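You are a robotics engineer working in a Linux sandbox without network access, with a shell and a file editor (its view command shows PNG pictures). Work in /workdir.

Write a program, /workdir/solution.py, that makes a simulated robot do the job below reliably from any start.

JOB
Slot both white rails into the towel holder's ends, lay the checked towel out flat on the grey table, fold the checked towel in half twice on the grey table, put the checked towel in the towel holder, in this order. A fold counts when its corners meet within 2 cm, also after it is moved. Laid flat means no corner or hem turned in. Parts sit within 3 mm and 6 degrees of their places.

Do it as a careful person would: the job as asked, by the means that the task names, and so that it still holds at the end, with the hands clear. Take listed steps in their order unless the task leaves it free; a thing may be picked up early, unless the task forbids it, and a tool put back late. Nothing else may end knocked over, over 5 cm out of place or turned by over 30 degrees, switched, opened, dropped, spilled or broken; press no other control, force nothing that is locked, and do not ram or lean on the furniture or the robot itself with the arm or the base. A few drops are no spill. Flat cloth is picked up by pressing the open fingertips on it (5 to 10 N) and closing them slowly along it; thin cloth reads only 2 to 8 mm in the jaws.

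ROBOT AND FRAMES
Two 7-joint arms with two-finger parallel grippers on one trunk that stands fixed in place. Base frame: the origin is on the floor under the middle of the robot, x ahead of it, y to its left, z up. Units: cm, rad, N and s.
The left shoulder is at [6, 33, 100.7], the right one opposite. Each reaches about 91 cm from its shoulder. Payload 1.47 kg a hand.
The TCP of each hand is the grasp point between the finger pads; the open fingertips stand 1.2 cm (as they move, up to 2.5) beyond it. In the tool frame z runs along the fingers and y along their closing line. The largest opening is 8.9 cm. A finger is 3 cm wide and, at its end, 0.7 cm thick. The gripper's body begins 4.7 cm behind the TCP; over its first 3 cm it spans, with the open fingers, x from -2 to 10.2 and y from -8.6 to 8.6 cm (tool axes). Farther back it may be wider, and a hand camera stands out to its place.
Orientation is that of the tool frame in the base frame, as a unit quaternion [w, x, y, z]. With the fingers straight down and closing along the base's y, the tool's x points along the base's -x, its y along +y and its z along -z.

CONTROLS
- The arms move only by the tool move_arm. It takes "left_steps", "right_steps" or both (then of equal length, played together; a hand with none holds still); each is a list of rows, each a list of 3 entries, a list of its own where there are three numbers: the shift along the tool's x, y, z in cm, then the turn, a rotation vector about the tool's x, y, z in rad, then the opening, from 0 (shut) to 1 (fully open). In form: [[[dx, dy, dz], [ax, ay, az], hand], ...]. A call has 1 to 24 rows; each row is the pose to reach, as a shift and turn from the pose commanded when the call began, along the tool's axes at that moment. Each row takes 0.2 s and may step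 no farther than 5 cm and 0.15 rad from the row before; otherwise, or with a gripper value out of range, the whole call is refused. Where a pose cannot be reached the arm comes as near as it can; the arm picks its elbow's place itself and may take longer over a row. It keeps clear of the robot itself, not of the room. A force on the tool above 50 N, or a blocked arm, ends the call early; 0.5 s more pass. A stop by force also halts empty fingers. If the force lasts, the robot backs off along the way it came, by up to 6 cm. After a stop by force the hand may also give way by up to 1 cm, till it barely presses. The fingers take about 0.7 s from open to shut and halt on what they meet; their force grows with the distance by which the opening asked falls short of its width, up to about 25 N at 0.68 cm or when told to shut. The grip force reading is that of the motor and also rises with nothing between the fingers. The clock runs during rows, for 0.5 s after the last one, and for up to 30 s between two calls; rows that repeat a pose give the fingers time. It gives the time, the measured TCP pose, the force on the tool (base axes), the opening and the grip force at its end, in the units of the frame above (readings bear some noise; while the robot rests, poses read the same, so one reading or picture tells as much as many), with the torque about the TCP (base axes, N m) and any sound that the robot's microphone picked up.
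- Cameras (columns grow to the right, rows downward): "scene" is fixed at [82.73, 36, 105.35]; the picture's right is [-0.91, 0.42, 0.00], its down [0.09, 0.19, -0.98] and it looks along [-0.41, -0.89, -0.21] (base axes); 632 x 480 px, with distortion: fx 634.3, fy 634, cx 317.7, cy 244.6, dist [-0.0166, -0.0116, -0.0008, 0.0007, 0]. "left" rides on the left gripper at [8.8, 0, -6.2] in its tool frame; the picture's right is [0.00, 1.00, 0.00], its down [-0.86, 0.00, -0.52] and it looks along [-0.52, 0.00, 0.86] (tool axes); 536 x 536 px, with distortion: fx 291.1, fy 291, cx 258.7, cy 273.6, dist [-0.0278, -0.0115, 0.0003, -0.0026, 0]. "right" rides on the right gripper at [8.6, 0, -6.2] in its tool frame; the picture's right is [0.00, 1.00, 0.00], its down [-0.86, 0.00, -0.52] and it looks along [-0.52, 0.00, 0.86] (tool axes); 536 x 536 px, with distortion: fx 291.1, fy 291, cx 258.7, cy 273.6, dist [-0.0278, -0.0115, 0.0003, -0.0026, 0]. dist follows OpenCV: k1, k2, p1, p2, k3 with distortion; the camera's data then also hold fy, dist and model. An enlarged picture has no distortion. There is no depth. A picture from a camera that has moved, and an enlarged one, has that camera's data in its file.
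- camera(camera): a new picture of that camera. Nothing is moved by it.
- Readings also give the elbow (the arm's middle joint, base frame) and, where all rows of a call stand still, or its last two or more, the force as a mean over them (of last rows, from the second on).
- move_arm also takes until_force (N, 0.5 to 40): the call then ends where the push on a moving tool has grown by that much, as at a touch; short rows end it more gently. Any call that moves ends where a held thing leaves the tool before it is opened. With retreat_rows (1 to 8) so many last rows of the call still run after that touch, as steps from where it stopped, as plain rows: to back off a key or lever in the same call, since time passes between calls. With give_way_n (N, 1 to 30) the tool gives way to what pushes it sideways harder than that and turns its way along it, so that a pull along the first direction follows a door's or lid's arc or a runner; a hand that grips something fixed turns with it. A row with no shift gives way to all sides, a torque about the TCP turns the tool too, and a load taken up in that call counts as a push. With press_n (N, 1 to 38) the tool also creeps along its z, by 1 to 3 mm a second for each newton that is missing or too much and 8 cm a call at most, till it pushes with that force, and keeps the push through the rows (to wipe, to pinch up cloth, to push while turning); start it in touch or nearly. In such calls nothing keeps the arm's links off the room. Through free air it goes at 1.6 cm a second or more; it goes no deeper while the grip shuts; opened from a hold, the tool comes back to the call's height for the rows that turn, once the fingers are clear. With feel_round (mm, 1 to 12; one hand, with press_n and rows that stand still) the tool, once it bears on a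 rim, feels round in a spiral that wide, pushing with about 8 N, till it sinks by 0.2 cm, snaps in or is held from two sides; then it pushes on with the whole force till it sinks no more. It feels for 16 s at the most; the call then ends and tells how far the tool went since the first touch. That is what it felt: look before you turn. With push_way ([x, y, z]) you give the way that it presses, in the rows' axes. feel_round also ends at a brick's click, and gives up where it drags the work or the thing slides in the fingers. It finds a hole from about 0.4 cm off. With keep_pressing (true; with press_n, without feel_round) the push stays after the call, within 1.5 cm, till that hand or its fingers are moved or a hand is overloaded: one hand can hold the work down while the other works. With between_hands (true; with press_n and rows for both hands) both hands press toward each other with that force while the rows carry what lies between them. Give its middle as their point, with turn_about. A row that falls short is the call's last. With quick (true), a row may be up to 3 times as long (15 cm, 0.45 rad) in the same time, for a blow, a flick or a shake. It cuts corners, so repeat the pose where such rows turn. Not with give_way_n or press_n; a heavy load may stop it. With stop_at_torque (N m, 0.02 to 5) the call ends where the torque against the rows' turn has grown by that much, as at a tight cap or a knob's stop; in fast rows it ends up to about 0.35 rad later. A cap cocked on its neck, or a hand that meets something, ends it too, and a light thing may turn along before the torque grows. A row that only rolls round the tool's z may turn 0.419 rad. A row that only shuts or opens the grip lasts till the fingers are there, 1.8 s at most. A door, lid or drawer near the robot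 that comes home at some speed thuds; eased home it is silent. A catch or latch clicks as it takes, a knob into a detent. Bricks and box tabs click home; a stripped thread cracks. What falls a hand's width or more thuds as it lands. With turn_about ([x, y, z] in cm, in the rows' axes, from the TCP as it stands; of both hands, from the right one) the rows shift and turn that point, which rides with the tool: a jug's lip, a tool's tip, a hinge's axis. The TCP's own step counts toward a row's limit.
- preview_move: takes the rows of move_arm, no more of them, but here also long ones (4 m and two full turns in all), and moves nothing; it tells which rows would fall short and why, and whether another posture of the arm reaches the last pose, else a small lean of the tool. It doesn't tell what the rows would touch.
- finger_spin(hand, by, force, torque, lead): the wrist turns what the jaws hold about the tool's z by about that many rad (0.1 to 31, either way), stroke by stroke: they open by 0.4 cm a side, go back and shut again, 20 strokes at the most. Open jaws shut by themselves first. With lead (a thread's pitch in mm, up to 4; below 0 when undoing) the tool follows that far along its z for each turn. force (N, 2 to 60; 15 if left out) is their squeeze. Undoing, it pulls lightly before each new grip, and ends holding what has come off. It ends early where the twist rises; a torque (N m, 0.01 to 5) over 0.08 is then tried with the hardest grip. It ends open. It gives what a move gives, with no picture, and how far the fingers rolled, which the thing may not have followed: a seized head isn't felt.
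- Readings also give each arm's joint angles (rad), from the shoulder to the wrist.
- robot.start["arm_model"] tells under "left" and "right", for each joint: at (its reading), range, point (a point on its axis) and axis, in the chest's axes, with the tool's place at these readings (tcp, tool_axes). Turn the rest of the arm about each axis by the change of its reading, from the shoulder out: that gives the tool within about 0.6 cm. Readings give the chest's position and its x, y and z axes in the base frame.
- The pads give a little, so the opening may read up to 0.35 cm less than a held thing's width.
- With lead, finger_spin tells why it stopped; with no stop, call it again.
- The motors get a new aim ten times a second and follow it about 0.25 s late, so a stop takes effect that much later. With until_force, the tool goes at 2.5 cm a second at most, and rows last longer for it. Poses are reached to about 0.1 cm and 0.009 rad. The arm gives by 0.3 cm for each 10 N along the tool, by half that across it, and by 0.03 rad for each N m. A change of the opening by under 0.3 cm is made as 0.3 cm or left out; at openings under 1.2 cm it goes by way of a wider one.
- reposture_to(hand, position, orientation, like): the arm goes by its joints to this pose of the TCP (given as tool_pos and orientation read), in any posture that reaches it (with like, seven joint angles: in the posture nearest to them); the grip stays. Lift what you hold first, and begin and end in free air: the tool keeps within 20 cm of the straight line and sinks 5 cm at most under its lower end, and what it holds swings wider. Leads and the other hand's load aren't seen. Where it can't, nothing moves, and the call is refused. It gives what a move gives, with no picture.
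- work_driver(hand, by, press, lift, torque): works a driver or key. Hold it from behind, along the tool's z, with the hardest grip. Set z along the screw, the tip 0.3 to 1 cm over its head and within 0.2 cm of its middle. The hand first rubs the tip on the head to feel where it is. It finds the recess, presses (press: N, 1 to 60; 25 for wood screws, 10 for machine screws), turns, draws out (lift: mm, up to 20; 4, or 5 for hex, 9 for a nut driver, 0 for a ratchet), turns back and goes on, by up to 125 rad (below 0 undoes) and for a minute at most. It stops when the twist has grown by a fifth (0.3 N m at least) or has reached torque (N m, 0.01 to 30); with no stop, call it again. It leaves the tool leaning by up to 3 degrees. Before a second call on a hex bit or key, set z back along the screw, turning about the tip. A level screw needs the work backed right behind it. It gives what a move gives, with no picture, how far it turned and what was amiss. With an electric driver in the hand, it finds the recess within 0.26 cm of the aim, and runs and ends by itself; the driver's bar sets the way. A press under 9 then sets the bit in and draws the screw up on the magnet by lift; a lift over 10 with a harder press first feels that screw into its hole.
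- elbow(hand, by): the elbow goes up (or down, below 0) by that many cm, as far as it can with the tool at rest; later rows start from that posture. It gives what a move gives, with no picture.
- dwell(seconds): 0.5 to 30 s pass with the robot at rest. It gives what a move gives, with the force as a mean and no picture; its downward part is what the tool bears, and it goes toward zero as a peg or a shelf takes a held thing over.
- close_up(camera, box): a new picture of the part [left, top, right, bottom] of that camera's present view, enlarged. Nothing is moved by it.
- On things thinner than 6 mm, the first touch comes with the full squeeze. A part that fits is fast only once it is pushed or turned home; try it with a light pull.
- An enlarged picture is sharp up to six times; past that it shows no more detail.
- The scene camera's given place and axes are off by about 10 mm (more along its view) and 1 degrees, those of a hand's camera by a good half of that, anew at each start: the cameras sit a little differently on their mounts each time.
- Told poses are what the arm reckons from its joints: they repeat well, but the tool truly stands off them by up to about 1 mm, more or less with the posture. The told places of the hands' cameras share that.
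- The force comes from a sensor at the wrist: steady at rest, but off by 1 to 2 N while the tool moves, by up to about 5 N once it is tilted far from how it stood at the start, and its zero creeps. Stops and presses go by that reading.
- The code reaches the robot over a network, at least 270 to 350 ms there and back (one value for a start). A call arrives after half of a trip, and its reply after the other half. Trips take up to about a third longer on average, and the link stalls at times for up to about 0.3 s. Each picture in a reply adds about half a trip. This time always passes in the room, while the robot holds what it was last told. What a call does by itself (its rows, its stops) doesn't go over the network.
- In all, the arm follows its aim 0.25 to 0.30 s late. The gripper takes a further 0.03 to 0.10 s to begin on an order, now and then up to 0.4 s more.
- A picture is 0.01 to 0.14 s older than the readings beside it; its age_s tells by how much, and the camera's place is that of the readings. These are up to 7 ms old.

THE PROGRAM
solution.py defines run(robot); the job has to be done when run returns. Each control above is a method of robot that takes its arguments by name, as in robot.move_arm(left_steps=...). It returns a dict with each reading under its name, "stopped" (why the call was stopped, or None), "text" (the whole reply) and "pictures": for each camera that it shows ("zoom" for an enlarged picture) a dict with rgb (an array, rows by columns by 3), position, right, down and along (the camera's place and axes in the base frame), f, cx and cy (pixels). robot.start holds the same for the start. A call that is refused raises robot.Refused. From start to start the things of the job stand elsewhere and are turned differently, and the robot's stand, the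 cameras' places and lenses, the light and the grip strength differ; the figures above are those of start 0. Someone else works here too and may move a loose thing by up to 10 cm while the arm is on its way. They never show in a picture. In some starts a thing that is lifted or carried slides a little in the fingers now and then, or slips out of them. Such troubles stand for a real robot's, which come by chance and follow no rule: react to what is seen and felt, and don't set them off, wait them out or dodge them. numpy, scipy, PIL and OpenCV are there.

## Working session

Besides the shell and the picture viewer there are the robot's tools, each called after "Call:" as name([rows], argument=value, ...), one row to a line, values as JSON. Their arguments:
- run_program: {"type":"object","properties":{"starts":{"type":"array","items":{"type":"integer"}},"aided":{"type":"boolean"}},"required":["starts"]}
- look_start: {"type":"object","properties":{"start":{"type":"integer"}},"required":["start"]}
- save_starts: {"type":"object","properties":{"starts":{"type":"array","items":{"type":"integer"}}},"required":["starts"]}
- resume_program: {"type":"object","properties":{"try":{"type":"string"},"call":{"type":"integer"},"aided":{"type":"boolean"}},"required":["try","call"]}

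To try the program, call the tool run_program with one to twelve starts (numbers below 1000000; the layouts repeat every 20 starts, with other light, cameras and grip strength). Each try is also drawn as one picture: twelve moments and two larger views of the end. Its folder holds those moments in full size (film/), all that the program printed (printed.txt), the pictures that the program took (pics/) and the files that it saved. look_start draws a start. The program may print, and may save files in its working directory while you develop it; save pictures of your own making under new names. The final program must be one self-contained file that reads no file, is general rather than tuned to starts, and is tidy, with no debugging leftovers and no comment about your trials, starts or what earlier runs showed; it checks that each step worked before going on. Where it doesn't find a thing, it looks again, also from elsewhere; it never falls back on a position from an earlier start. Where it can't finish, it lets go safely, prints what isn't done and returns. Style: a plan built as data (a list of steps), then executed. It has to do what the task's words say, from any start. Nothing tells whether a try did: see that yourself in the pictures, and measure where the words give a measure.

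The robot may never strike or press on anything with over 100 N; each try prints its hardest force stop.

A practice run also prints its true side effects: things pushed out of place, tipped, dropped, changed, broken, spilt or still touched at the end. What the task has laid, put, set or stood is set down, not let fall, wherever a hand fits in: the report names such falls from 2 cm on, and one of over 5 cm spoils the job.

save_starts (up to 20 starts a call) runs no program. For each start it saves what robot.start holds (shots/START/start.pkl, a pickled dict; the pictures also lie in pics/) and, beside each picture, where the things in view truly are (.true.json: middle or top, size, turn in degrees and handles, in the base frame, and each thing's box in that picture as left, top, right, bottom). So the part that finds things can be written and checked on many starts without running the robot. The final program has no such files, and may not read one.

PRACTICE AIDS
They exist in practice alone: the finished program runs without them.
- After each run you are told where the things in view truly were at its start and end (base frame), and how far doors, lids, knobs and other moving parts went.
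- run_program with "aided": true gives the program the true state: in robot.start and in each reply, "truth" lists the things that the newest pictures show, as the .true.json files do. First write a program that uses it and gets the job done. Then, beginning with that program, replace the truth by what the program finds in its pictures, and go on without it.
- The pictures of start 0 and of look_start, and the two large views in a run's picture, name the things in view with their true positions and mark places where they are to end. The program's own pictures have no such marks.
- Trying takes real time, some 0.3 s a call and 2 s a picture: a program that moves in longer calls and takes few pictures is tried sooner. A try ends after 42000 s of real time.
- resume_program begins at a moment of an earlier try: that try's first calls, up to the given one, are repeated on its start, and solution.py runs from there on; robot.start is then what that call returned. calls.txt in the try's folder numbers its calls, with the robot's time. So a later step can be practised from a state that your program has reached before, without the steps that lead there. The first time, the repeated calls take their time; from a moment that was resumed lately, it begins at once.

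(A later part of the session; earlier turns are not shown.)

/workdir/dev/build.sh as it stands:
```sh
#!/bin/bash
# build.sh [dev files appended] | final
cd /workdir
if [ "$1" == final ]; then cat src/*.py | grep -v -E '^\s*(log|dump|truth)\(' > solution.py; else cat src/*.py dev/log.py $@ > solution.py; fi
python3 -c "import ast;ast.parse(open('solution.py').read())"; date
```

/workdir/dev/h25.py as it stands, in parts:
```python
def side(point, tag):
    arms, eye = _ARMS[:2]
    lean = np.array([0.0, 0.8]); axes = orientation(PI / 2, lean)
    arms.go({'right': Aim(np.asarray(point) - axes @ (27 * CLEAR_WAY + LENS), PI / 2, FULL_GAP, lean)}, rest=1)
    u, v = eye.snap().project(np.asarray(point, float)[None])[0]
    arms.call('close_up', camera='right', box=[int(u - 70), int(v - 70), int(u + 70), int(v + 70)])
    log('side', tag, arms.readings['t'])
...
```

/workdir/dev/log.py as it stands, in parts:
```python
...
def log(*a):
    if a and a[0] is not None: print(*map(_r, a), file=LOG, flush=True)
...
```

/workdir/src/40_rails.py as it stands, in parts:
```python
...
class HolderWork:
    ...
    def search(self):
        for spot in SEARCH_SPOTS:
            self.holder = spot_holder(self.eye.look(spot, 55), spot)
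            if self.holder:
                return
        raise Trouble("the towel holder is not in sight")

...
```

```bash
cd /workdir && ls runs/091_start302 | tr '\n' ' '
```

```text
calls.txt dump_01_examine.pkl dump_02_examine.pkl dump_03_cloth.pkl dump_04_cloth.pkl dump_05_cloth.pkl dump_06_cloth.pkl dump_07_cloth.pkl dump_08_cloth.pkl dump_09_cloth.pkl dump_10_cloth.pkl dump_11_cloth.pkl dump_12_cloth.pkl dump_13_packet.pkl dump_14_cloth.pkl dump_15_packet.pkl dump_16_cloth.pkl dump_17_packet.pkl film film.png log.txt pics printed.txt solution.py state_0000.0.pkl state_0006.8.pkl state_0030.5.pkl state_0036.5.pkl state_0080.8.pkl state_0125.0.pkl state_0133.2.pkl state_0159.9.pkl state_0202.5.pkl state_0281.2.pkl state_0305.6.pkl state_0411.7.pkl state_0426.6.pkl state_0456.6.pkl state_0463.9.pkl state_0605.5.pkl state_0610.7.pkl state_0650.5.pkl state_0694.0.pkl state_0696.4.pkl # notes
```

```bash
cd /workdir && for s in 302 304 308 311 300; do echo == $s; awk '/STEP pinch its middle/,/STEP pinch its new middle/' runs/091_start$s/log.txt | grep -E "TRUTH|crease|landing|folded" | cut -c1-190; done
```

```text
== 302
crease [53.95 -9.73] -8.45 skew -15.17
   TRUTH [[18.4, -20.4, 0.2], [23.8, 12.7, 0.1], [-18.9, 20.1, 0.1], [-23.2, -12.3, 1.2]] [54.33 -9.57] 0.92 75.8 pairs [42.4 43.3 33.5 32.7 55.1 53.2]
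landing [49.   -7.84] 56.0 0.6
   TRUTH [[-1.6, -17.2, 4.2], [2.9, 15.8, 3.8], [2.0, 16.5, 3.9], [-3.5, -15.2, 4.6]] [53.45 -9.45] 0.05 101.7 pairs [ 2.9  1.1 33.4 32.2 34.  31.7]
   TRUTH [[14.5, -9.5, 0.8], [-13.0, 9.5, 0.2], [-13.5, 9.3, 0.1], [12.1, -9.4, 0.1]] [58.52  7.17] 0.41 78.8 pairs [ 2.5  0.5 33.4 31.7 33.7 31.4]
   TRUTH [[14.5, -9.6, 0.9], [-13.2, 9.6, 0.2], [-13.4, 9.6, 0.1], [12.1, -9.5, 0.1]] [54.45  0.93] 0.51 76.5 pairs [ 2.4  0.3 33.6 31.9 33.9 31.7]
folded [33.43 22.92 33.41 23.17] 0.66 [34.0, 23.79] [ 68.93  -8.51  41.11  10.02  28.08  -8.83  55.74 -27.57]
   TRUTH [[14.5, -9.6, 0.9], [-13.2, 9.6, 0.2], [-13.4, 9.6, 0.1], [12.1, -9.5, 0.1]] [54.45  0.93] 0.52 75.0 pairs [ 2.4  0.3 33.6 31.9 33.9 31.7]
== 304
crease [53.56 -2.71] 12.56 skew 12.69
   TRUTH [[-17.7, -21.2, 0.1], [-24.1, 10.8, 2.0], [17.3, 21.4, 0.1], [24.5, -11.0, 0.5]] [53.7  -3.05] 0.93 76.0 pairs [43.4 42.8 32.8 33.3 55.2 53.3]
landing [51.   -7.68] 40.0 0.6
   TRUTH [[3.6, -16.4, 4.0], [-4.5, 15.2, 4.6], [-3.3, 16.8, 4.0], [4.1, -15.6, 4.2]] [53.17 -3.1 ] 0.06 101.7 pairs [ 1.   2.1 32.6 33.2 33.9 32. ]
   TRUTH [[10.9, -12.5, 0.1], [-10.8, 10.8, 0.1], [-10.8, 13.7, 0.1], [10.6, -11.9, 0.6]] [64.78  3.32] 0.42 79.0 pairs [ 0.8  2.9 31.8 33.4 34.  31.2]
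   TRUTH [[11.1, -12.5, 0.2], [-10.8, 11.0, 0.1], [-10.8, 13.6, 0.1], [10.6, -12.2, 0.6]] [59.02 -1.43] 0.51 76.6 pairs [ 0.7  2.6 32.1 33.5 34.1 31.6]
folded [34.02 23.55 33.4  23.28] 0.57 [34.18, 23.88] [ 70.34 -13.75  48.6   12.42  30.79  -2.99  52.34 -28.51]
   TRUTH [[11.1, -12.5, 0.2], [-10.8, 11.0, 0.1], [-10.8, 13.6, 0.1], [10.6, -12.2, 0.6]] [59.02 -1.43] 0.52 74.8 pairs [ 0.7  2.6 32.1 33.5 34.1 31.6]
== 308
crease [62.21  6.39] -10.64 skew 2.24
   TRUTH [[24.4, 12.5, 0.1], [18.0, -20.0, 1.2], [-24.2, -12.4, 0.1], [-18.2, 20.0, 0.7]] [62.5   6.42] 0.92 75.8 pairs [43.3 42.9 33.1 33.  54.6 54. ]
landing [53.   12.56] 20.0 0.6
   TRUTH [[3.5, 16.5, 4.0], [-1.1, -16.1, 4.2], [-3.3, -16.1, 4.0], [0.9, 15.8, 4.5]] [61.5   6.42] 0.06 101.5 pairs [ 2.7  2.2 32.9 32.2 33.3 32. ]
   TRUTH [[-5.2, 16.5, 0.1], [5.9, -14.6, 1.4], [5.5, -15.4, 0.1], [-6.3, 13.6, 0.1]] [69.78 18.12] 0.41 78.9 pairs [ 3.1  1.6 33.  31.3 33.6 30.8]
   TRUTH [[-5.4, 16.5, 0.1], [5.6, -15.0, 1.4], [5.9, -15.2, 0.1], [-6.1, 13.8, 0.1]] [62.65 15.75] 0.5 76.6 pairs [ 2.8  1.4 33.3 31.4 33.7 31.1]
folded [33.62 23.34 33.33 23.4 ] 0.62 [33.9, 23.78] [68.93  0.64 57.31 32.2  35.48 23.92 46.95 -7.37]
   TRUTH [[-5.4, 16.5, 0.1], [5.6, -15.0, 1.4], [5.9, -15.2, 0.1], [-6.1, 13.8, 0.1]] [62.65 15.75] 0.52 75.4 pairs [ 2.8  1.4 33.3 31.4 33.7 31.1]
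== 311
crease [ 57.52 -18.59] 6.81 skew -13.15
   TRUTH [[23.6, -14.6, 0.6], [19.6, 18.9, 0.1], [-23.7, 14.3, 0.1], [-19.4, -18.5, 1.0]] [ 57.72 -18.58] 0.93 76.7 pairs [43.2 43.5 33.7 33.1 55.4 54. ]
landing [ 52.   -12.67] 36.0 0.6
   TRUTH [[2.2, -17.1, 4.1], [-1.1, 16.4, 3.6], [-1.7, 16.8, 3.6], [0.5, -16.1, 4.2]] [ 57.28 -18.7 ] 0.06 101.6 pairs [ 2.   0.7 33.7 33.  34.1 32.5]
   TRUTH [[10.1, -13.6, 0.6], [-9.5, 13.6, 0.6], [-10.1, 13.6, 0.5], [9.4, -13.5, 0.1]] [66.77 -2.17] 0.42 78.9 pairs [ 0.9  0.6 33.5 33.4 33.9 33. ]
   TRUTH [[10.1, -13.7, 0.8], [-9.9, 13.4, 0.7], [-10.0, 13.6, 0.5], [9.7, -13.3, 0.1]] [60.68 -6.3 ] 0.51 76.5 pairs [ 0.9  0.3 33.7 33.3 33.9 33.1]
folded [33.6  23.37 33.26 23.56] 0.45 [34.16, 23.86] [ 70.9  -19.88  50.96   7.17  32.09  -6.6   51.67 -33.48]
   TRUTH [[10.1, -13.7, 0.8], [-9.9, 13.4, 0.7], [-10.0, 13.6, 0.5], [9.7, -13.3, 0.1]] [60.68 -6.3 ] 0.52 74.8 pairs [ 0.9  0.3 33.7 33.3 33.9 33.1]
== 300
crease [ 57.54 -10.53] 4.19 skew -11.03
   TRUTH [[22.8, -15.5, 0.6], [20.5, 18.1, 0.1], [-23.0, 15.3, 0.1], [-20.4, -17.9, 0.1]] [ 57.67 -10.4 ] 0.93 76.2 pairs [43.3 43.6 33.7 33.3 55.2 54.5]
landing [ 50.   -12.39] 24.0 0.6
   TRUTH [[2.1, -17.0, 4.1], [-1.0, 16.5, 3.7], [-1.5, 16.8, 3.7], [0.3, -16.3, 3.9]] [ 57.58 -10.35] 0.06 101.6 pairs [ 1.9  0.6 33.5 33.2 34.  32.8]
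   TRUTH [[6.9, -15.5, 0.7], [-6.5, 15.2, 0.2], [-7.0, 15.4, 0.1], [6.5, -15.0, 0.1]] [66.47 -4.67] 0.42 78.9 pairs [ 0.9  0.5 33.5 33.3 33.9 32.9]
   TRUTH [[6.9, -15.6, 0.7], [-6.6, 15.2, 0.2], [-6.9, 15.5, 0.1], [6.6, -15.0, 0.1]] [59.7  -7.88] 0.51 76.5 pairs [ 0.9  0.4 33.6 33.4 34.  33. ]
folded [33.79 23.49 33.25 23.57] 0.36 [34.08, 23.98] [ 66.78 -23.4   52.92   7.42  31.6   -2.44  45.17 -32.8 ]
   TRUTH [[6.9, -15.6, 0.7], [-6.6, 15.2, 0.2], [-6.9, 15.5, 0.1], [6.7, -15.0, 0.1]] [59.73 -7.88] 0.52 74.7 pairs [ 0.9  0.4 33.6 33.4 34.  33. ]
```

```bash
cd /workdir && cat > dev/u12.py <<'E'
"""near own-1/3 corner before fold 1 against the result"""
import glob,re,sys,numpy as np
for d in sorted(glob.glob('/workdir/runs/0[5-9]*')+glob.glob('/workdir/runs/1*')):
    try: L=open(d+'/log.txt').read().splitlines()
    except: continue
    def C(l): return np.array(eval(re.search(r'\[\[.*?\]\]',l).group(0)))
    last=None; seq=None
    for l in L:
        if 'TRUTH' in l and '[[' in l:
            try: last=C(l)
            except Exception: continue
            if seq is not None: seq.append(last)
        if l.startswith('STEP'):
            if 'pinch its middle' in l: seq=[last]
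            elif seq is not None and not ('fold it in half' in l and 'again' not in l) and 'first fold' not in l:
                if len(seq)>=5 and seq[0] is not None:
                    f=seq[0]; k=1 if f[1,0]<f[3,0] else 3; o=4-k
                    def dd(c,i,j): return np.linalg.norm(c[i]-c[j])
                    hem={1:0,3:2}; side={1:2,3:0}
                    print(d[14:],'near',k,'z %.1f'%f[k,2],'hem',' '.join('%.1f'%dd(c,k,hem[k]) for c in seq),'| far z %.1f'%f[o,2],' '.join('%.1f'%dd(c,o,hem[o]) for c in seq),'| result %.1f %.1f'%(dd(seq[-1],k,side[k]),dd(seq[-1],o,side[o])))
                seq=None
E
python3 dev/u12.py
```

```text
050_start120 near 3 z 0.1 hem 33.4 33.5 33.2 33.3 33.6 | far z 0.2 31.4 33.0 32.5 32.8 33.3 | result 0.6 1.1
050_start123 near 3 z 0.1 hem 33.4 33.4 33.0 33.0 33.4 | far z 0.1 31.0 33.1 32.6 32.8 33.4 | result 0.6 0.8
050_start125 near 3 z 0.1 hem 33.7 33.6 33.3 33.4 33.5 | far z 0.1 31.1 32.9 32.6 32.8 33.1 | result 0.2 0.6
050_start130 near 3 z 0.1 hem 33.8 33.7 33.2 33.3 33.7 | far z 0.1 31.8 33.4 33.1 33.2 33.6 | result 0.7 0.9
050_start131 near 3 z 0.1 hem 33.7 33.6 33.3 33.4 33.8 | far z 0.3 30.9 33.1 32.5 32.8 33.3 | result 0.6 1.0
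050_start133 near 3 z 0.1 hem 33.6 33.4 33.3 33.2 33.4 | far z 0.1 31.7 33.3 32.9 33.1 33.5 | result 0.9 0.5
050_start139 near 1 z 0.7 hem 33.1 33.3 32.3 32.4 33.7 | far z 0.3 31.5 33.3 32.9 33.1 33.5 | result 0.9 1.4
053_start141 near 1 z 0.5 hem 33.3 33.5 32.7 32.6 33.5 | far z 0.6 31.4 33.0 32.6 32.7 33.2 | result 0.9 1.4
053_start142 near 1 z 2.3 hem 32.2 32.2 31.3 31.6 31.6 | far z 0.1 31.8 33.2 32.7 33.0 33.3 | result 3.3 0.9
053_start144 near 3 z 0.7 hem 33.5 33.6 33.1 33.3 33.5 | far z 0.1 30.0 31.5 32.0 31.8 32.6 | result 0.5 1.2
053_start146 near 3 z 0.1 hem 33.2 33.4 32.9 32.9 33.3 | far z 0.1 31.2 33.1 32.4 32.4 33.3 | result 0.8 0.6
053_start148 near 1 z 0.8 hem 33.1 33.1 31.6 31.9 31.9 | far z 0.2 30.9 32.7 32.4 32.4 33.2 | result 2.7 0.8
053_start158 near 3 z 0.1 hem 33.3 33.6 32.7 33.1 33.3 | far z 0.1 31.4 33.1 32.2 32.7 33.3 | result 0.6 0.6
059_start200 near 3 z 0.1 hem 33.3 33.4 33.1 33.1 33.3 33.3 | far z 0.1 32.5 33.7 33.5 33.5 33.8 33.8 | result 0.6 0.5
059_start202 near 3 z 0.3 hem 33.3 33.4 33.2 33.0 33.3 33.3 | far z 0.1 32.7 33.3 33.2 32.8 33.3 33.3 | result 0.4 0.5
059_start206 near 3 z 0.1 hem 32.9 33.1 32.6 32.6 33.0 33.0 | far z 0.1 32.5 33.1 33.0 33.0 33.1 33.1 | result 1.0 1.0
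059_start211 near 3 z 0.1 hem 33.5 33.6 33.6 33.2 33.4 33.4 | far z 0.2 33.5 33.7 33.5 32.7 33.7 33.7 | result 0.9 0.3
059_start214 near 3 z 0.1 hem 32.9 33.2 33.1 32.7 33.3 33.3 | far z 0.1 32.9 33.3 33.2 32.8 33.3 33.3 | result 1.0 0.8
078_start221 near 3 z 0.2 hem 33.4 33.4 33.3 33.0 33.3 33.4 33.4 | far z 0.1 32.8 33.4 33.2 33.0 33.3 33.6 33.6 | result 0.7 0.4
078_start227 near 3 z 0.1 hem 33.1 33.3 33.0 32.7 33.1 33.3 33.3 | far z 0.1 32.3 33.6 33.5 33.1 33.4 33.7 33.7 | result 0.6 0.2
078_start228 near 3 z 0.7 hem 33.2 33.5 32.9 32.8 32.9 33.4 33.4 | far z 0.1 33.1 33.7 33.4 33.3 33.3 33.8 33.8 | result 0.5 0.2
078_start230 near 3 z 0.7 hem 33.1 33.2 33.2 32.7 32.9 33.5 33.5 | far z 0.1 32.8 33.1 32.7 32.4 32.6 33.3 33.3 | result 2.6 4.4
078_start231 near 3 z 0.3 hem 33.1 33.1 33.0 31.8 33.2 33.3 33.3 | far z 0.1 32.7 33.6 33.4 31.4 33.3 33.6 33.6 | result 0.8 0.5
078_start235 near 1 z 0.8 hem 33.0 33.0 32.7 32.5 33.2 33.4 33.4 | far z 0.5 32.6 33.3 33.2 33.1 33.0 33.4 33.4 | result 0.2 1.0
081_start242 near 3 z 0.1 hem 33.3 33.4 33.1 33.2 33.3 33.4 | far z 0.1 33.2 33.5 33.3 33.5 33.5 33.5 | result 0.3 0.2
081_start243 near 3 z 0.1 hem 33.0 33.2 33.1 33.1 33.3 33.3 | far z 0.1 33.3 33.5 33.4 33.4 33.7 33.7 | result 0.8 0.5
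081_start244 near 3 z 0.1 hem 33.4 33.6 33.4 33.5 33.6 33.6 | far z 0.1 33.4 33.6 33.4 33.5 33.8 33.8 | result 0.5 0.2
081_start245 near 3 z 0.2 hem 33.6 33.7 33.5 33.6 33.7 33.7 | far z 0.1 33.2 33.4 33.2 33.3 33.3 33.3 | result 0.7 0.3
081_start247 near 3 z 0.7 hem 33.2 33.3 33.0 33.3 33.4 33.4 | far z 0.6 33.1 33.4 33.4 33.5 33.6 33.6 | result 0.7 0.9
081_start250 near 3 z 0.1 hem 33.1 33.3 33.2 33.2 33.4 33.4 | far z 0.1 33.4 33.6 33.4 33.5 33.7 33.7 | result 0.9 0.6
081_start253 near 3 z 0.1 hem 33.1 33.4 33.2 33.4 33.4 | far z 0.1 33.7 33.8 33.6 33.7 33.8 | result 0.6 0.3
082_start260 near 3 z 0.1 hem 33.2 33.5 33.0 33.3 33.4 33.4 | far z 0.1 33.2 33.4 33.4 33.4 33.6 33.6 | result 0.7 0.5
082_start262 near 3 z 0.1 hem 33.0 33.3 33.0 33.2 33.3 33.3 | far z 0.3 33.1 33.3 33.3 33.3 33.4 33.4 | result 0.5 0.6
082_start265 near 1 z 0.1 hem 33.3 33.4 33.2 33.5 33.6 33.6 | far z 0.7 32.8 33.3 33.3 33.2 33.5 33.5 | result 0.5 1.1
082_start266 near 3 z 0.1 hem 32.9 33.2 32.9 33.1 33.2 33.2 | far z 0.1 33.1 33.5 33.3 33.0 33.4 33.4 | result 0.5 0.2
082_start267 near 3 z 0.1 hem 33.0 33.3 33.3 33.1 33.3 33.3 | far z 0.1 33.2 33.6 33.2 33.5 33.6 33.6 | result 1.0 0.7
082_start272 near 1 z 0.1 hem 32.9 33.0 32.9 32.8 33.0 33.0 | far z 0.2 32.8 33.4 33.0 33.2 33.4 33.4 | result 0.6 0.4
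082_start273 near 1 z 1.5 hem 32.4 32.4 32.9 33.2 33.3 33.3 | far z 0.1 33.3 33.8 33.8 33.7 33.7 33.7 | result 0.6 0.2
084_start280 near 3 z 0.3 hem 33.4 33.5 33.4 33.6 33.5 33.5 | far z 0.1 32.7 33.0 33.0 32.9 33.2 33.2 | result 1.1 1.2
084_start282 near 1 z 1.1 hem 33.0 33.0 33.0 32.2 32.2 32.2 | far z 0.2 32.7 33.2 33.0 33.0 33.2 33.2 | result 2.2 0.9
084_start283 near 3 z 0.1 hem 33.2 33.4 32.8 33.2 33.2 33.2 | far z 0.1 33.2 33.7 33.4 33.8 33.7 33.7 | result 0.7 0.5
084_start285 near 3 z 0.1 hem 33.2 33.3 33.0 33.1 33.2 33.2 | far z 0.1 33.0 33.6 33.2 33.5 33.6 33.6 | result 1.0 0.5
084_start286 near 3 z 1.3 hem 32.9 33.1 33.0 31.8 32.1 32.1 | far z 0.3 32.6 33.1 33.1 32.8 33.1 33.1 | result 2.7 1.3
084_start287 near 3 z 0.1 hem 33.3 33.4 33.1 33.3 33.4 33.4 | far z 0.5 32.8 33.2 33.0 33.1 33.3 33.3 | result 0.4 0.6
084_start288 near 3 z 0.1 hem 33.0 33.5 33.0 33.4 33.5 33.5 | far z 0.1 33.2 33.6 33.4 33.3 33.5 33.5 | result 1.1 1.1
084_start290 near 3 z 0.5 hem 33.5 33.4 33.3 33.5 33.4 33.4 | far z 0.1 33.0 33.5 33.0 33.4 33.4 33.5 | result 0.9 0.2
084_start294 near 1 z 1.2 hem 32.9 32.8 32.6 32.1 32.2 32.2 | far z 0.1 32.4 32.9 32.8 32.7 33.1 33.1 | result 2.7 1.2
084_start297 near 3 z 0.1 hem 33.2 33.3 32.9 33.2 33.2 33.2 | far z 0.1 32.7 33.2 33.0 33.0 33.3 33.3 | result 0.7 0.6
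091_start300 near 3 z 0.2 hem 33.3 33.3 33.1 33.3 33.4 33.4 | far z 0.1 33.3 33.7 33.6 33.5 33.6 33.6 | result 0.9 0.4
091_start301 near 3 z 0.2 hem 33.2 33.3 33.2 33.2 33.2 33.2 | far z 0.3 32.8 33.5 33.3 33.4 33.7 33.7 | result 0.7 0.4
091_start302 near 3 z 1.2 hem 32.5 32.7 32.2 31.7 31.9 31.9 | far z 0.1 33.1 33.5 33.3 33.4 33.7 33.7 | result 2.5 0.2
091_start303 near 3 z 0.5 hem 33.2 33.3 32.8 33.3 33.3 33.3 | far z 0.5 33.2 33.6 33.5 33.3 33.6 33.6 | result 0.4 0.7
091_start304 near 1 z 1.6 hem 32.8 32.7 32.6 31.8 32.1 32.1 | far z 0.5 33.0 33.2 33.2 33.4 33.5 33.5 | result 2.6 0.7
091_start306 near 3 z 0.4 hem 33.3 33.4 33.2 33.3 33.4 33.4 | far z 0.4 32.8 33.3 33.2 33.4 33.4 33.4 | result 0.4 0.6
091_start307 near 1 z 0.7 hem 33.5 33.6 33.3 33.5 33.6 33.7 | far z 0.1 33.5 33.5 33.5 33.5 33.6 33.6 | result 0.3 0.5
091_start308 near 3 z 0.7 hem 32.7 33.0 32.2 31.3 31.4 31.4 | far z 1.2 32.8 33.1 32.9 33.0 33.4 33.4 | result 2.8 1.3
091_start309 near 3 z 0.1 hem 33.3 33.3 32.9 33.1 33.3 33.3 | far z 0.1 32.9 33.2 32.9 33.2 33.3 33.3 | result 0.3 0.3
091_start311 near 3 z 1.0 hem 33.0 33.1 33.0 33.4 33.3 33.3 | far z 0.1 33.4 33.7 33.7 33.5 33.7 33.7 | result 0.9 0.3
```

```bash
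cd /workdir; grep -n -E " (40[0-9]|41[0-9]|42[0-9])\.[0-9]" runs/091_start302/calls.txt | cut -c1-120; cat dev/mkstate.py; cat dev/l1.py | head -40; cat dev/v.sh; cat dev/last.sh
```

```text
141:141 401.4 s move_arm
142:142 405.9 s move_arm
143:143 411.7 s move_arm
144:144 412.1 s camera
145:145 416.7 s move_arm
146:146 418.6 s move_arm
147:147 423.0 s move_arm
148:148 426.6 s move_arm
149:149 427.1 s camera
150:150 428.5 s preview_move
"""mkstate.py RUN:t ... -> dev/states.py (states of earlier tries, keyed by time, for resume_program)"""
import sys, pickle, zlib, base64, numpy as np
def slim(o):
    if isinstance(o, dict):
        if o.get('_class') == 'Chart': return {k: v for k, v in o.items() if k != 'points'}
        return {k: slim(v) for k, v in o.items()}
    if isinstance(o, list): return [slim(v) for v in o]
    if isinstance(o, np.ndarray) and o.size > 1000: return o.round(1).astype(np.float16)
    return o
out = {}
for a in sys.argv[1:]:
    run, t = a.split(':')
    out[float(t)] = (run, base64.b64encode(zlib.compress(pickle.dumps(slim(pickle.load(open(f'/workdir/runs/{run}/state_{float(t):06.1f}.pkl', 'rb')))), 9)).decode())
open('/workdir/dev/states.py', 'w').write('STATES = ' + repr(out) + '''
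def resume(robot):
    import zlib, base64
    arms = Arms(robot); plan = make_plan(arms)
    run, blob = STATES[min(STATES, key=lambda t: abs(t - robot.start['t']))]
    restore(pickle.loads(zlib.decompress(base64.b64decode(blob))))
    table = _ARMS[3].table
    if table is not None:
        c = table.chart; c.points = c.origin + c.cell * np.moveaxis(np.indices((c.size, c.size)), 0, -1)
        table._to = {k: v.astype(float) for k, v in table._to.items()}
    return (int(run.split('start')[1]), plan, *_ARMS)
def own():
    return np.array([t for t in _ARMS[0].call('camera', camera='scene')['truth'] if t['name'] == 'checked towel'][0]['own_corners'])
''')
def shot(hand, tag=''):
    r = _ARMS[0].call('close_up', camera=hand, box=[149, 197, 369, 417]); log('shot', tag, hand, _ARMS[0].readings['t'], _ARMS[0].fingertips(hand), _ARMS[0].width(hand))
def ridge(fo, hand, place, gap, ease=0.0, up=0.9, press=PRESS, reopen=None, pics=False):
    arms = fo.arms; places = {hand: place}
    if not press:
        arms.go(fo.over(places, TABLE_Z + 5, gap)); arms.go(fo.over(places, TABLE_Z + up, gap), step=1.5, rest=1)
        if pics: shot(hand, 'down')
        arms.go(*[fo.over(places, TABLE_Z + up, g) for g in (*np.linspace(gap, 1.4, 7)[1:], 0.0, 0.0)])
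    elif ease:
        fo.touch_down(places, gap)
        fo.work_jaws(places, [gap, *np.linspace(gap, ease, 5)], press_n=press)
        log('phase1', arms.fingertips(hand), arms.width(hand), arms.force(hand))
        if pics: shot(hand, 'p1')
        pos, axes = arms.pos(hand) + [0, 0, up], arms.axes(hand)
        first, ease = ease, reopen or ease
        if pics:
            arms.play([{hand: (pos, axes, g)} for g in (first, first, ease, ease)]); shot(hand, 'up'); pos, axes = arms.pos(hand), arms.axes(hand)
        arms.play([{hand: (pos, axes, g)} for g in (ease, *np.linspace(ease, 1.4, 4), 0.0)])
    else:
        fo.touch_down(places, gap)
        fo.work_jaws(places, [gap, *np.linspace(gap, 1.4, 6), 0.0], press_n=press)
    log('pinch', hand, arms.readings['t'], arms.fingertips(hand), arms.width(hand), arms.force(hand))
    if pics: shot(hand, 'shut')
    arms.holding.add(hand)
def run(robot):
    global HEM_INSET
    n, plan, arms, eye, work, sp, fo, so = resume(robot)
    log('VARIANT', V)
    HEM_INSET = V.get('inset', 1.8); lift = V.get('lift', 4)
    view = eye.snap(); sp.cloth = Cloth(view, sp.where, sp.table.edge, HALF.ground); truth()
    places = fo.find_crease(SECOND_FOLD)
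    point, yaw = places['right']
    ridge(fo, 'right', places['right'], *V.get('right', (5.2, 3.2)))
    span = 2 * fo.half - 3
    lifted = fo.crease.at(0, span - math.sqrt(span**2 - lift**2) - fo.half)
    if lift: fo.move(fo.over({'right': (lifted, yaw)}, TABLE_Z + 0.3 + lift, 0.0), step=1.4)
    left = (places['left'][0] + V.get('shift', 0) * heading(fo.crease.angle), places['left'][1])
    ridge(fo, 'left', left, *V['left'], pics=True)
    for more in V.get('again', ()):
        arms.holding.discard('left'); fo.half += more / 2; fo.crease = fo.crease.moved(0, more / 2); z = TABLE_Z + V['left'][2]; g = V['left'][0]
#!/bin/bash
cd /workdir; echo "V = dict($1)" > dev/var.py; bash dev/build.sh dev/states.py ${2:-dev/l1.py} dev/var.py
#!/bin/bash
cd /workdir; date; d=$(ls -d runs/* | tail -1); echo $d; cut -c1-200 $d/log.txt | grep -v -E "^(spot|hover|laid|left|landing)"; rm -f tmp/m.png; python3 dev/mont.py tmp/m.png ${1:-5} ${2:-300} $d/pics/*zoom*.png
```

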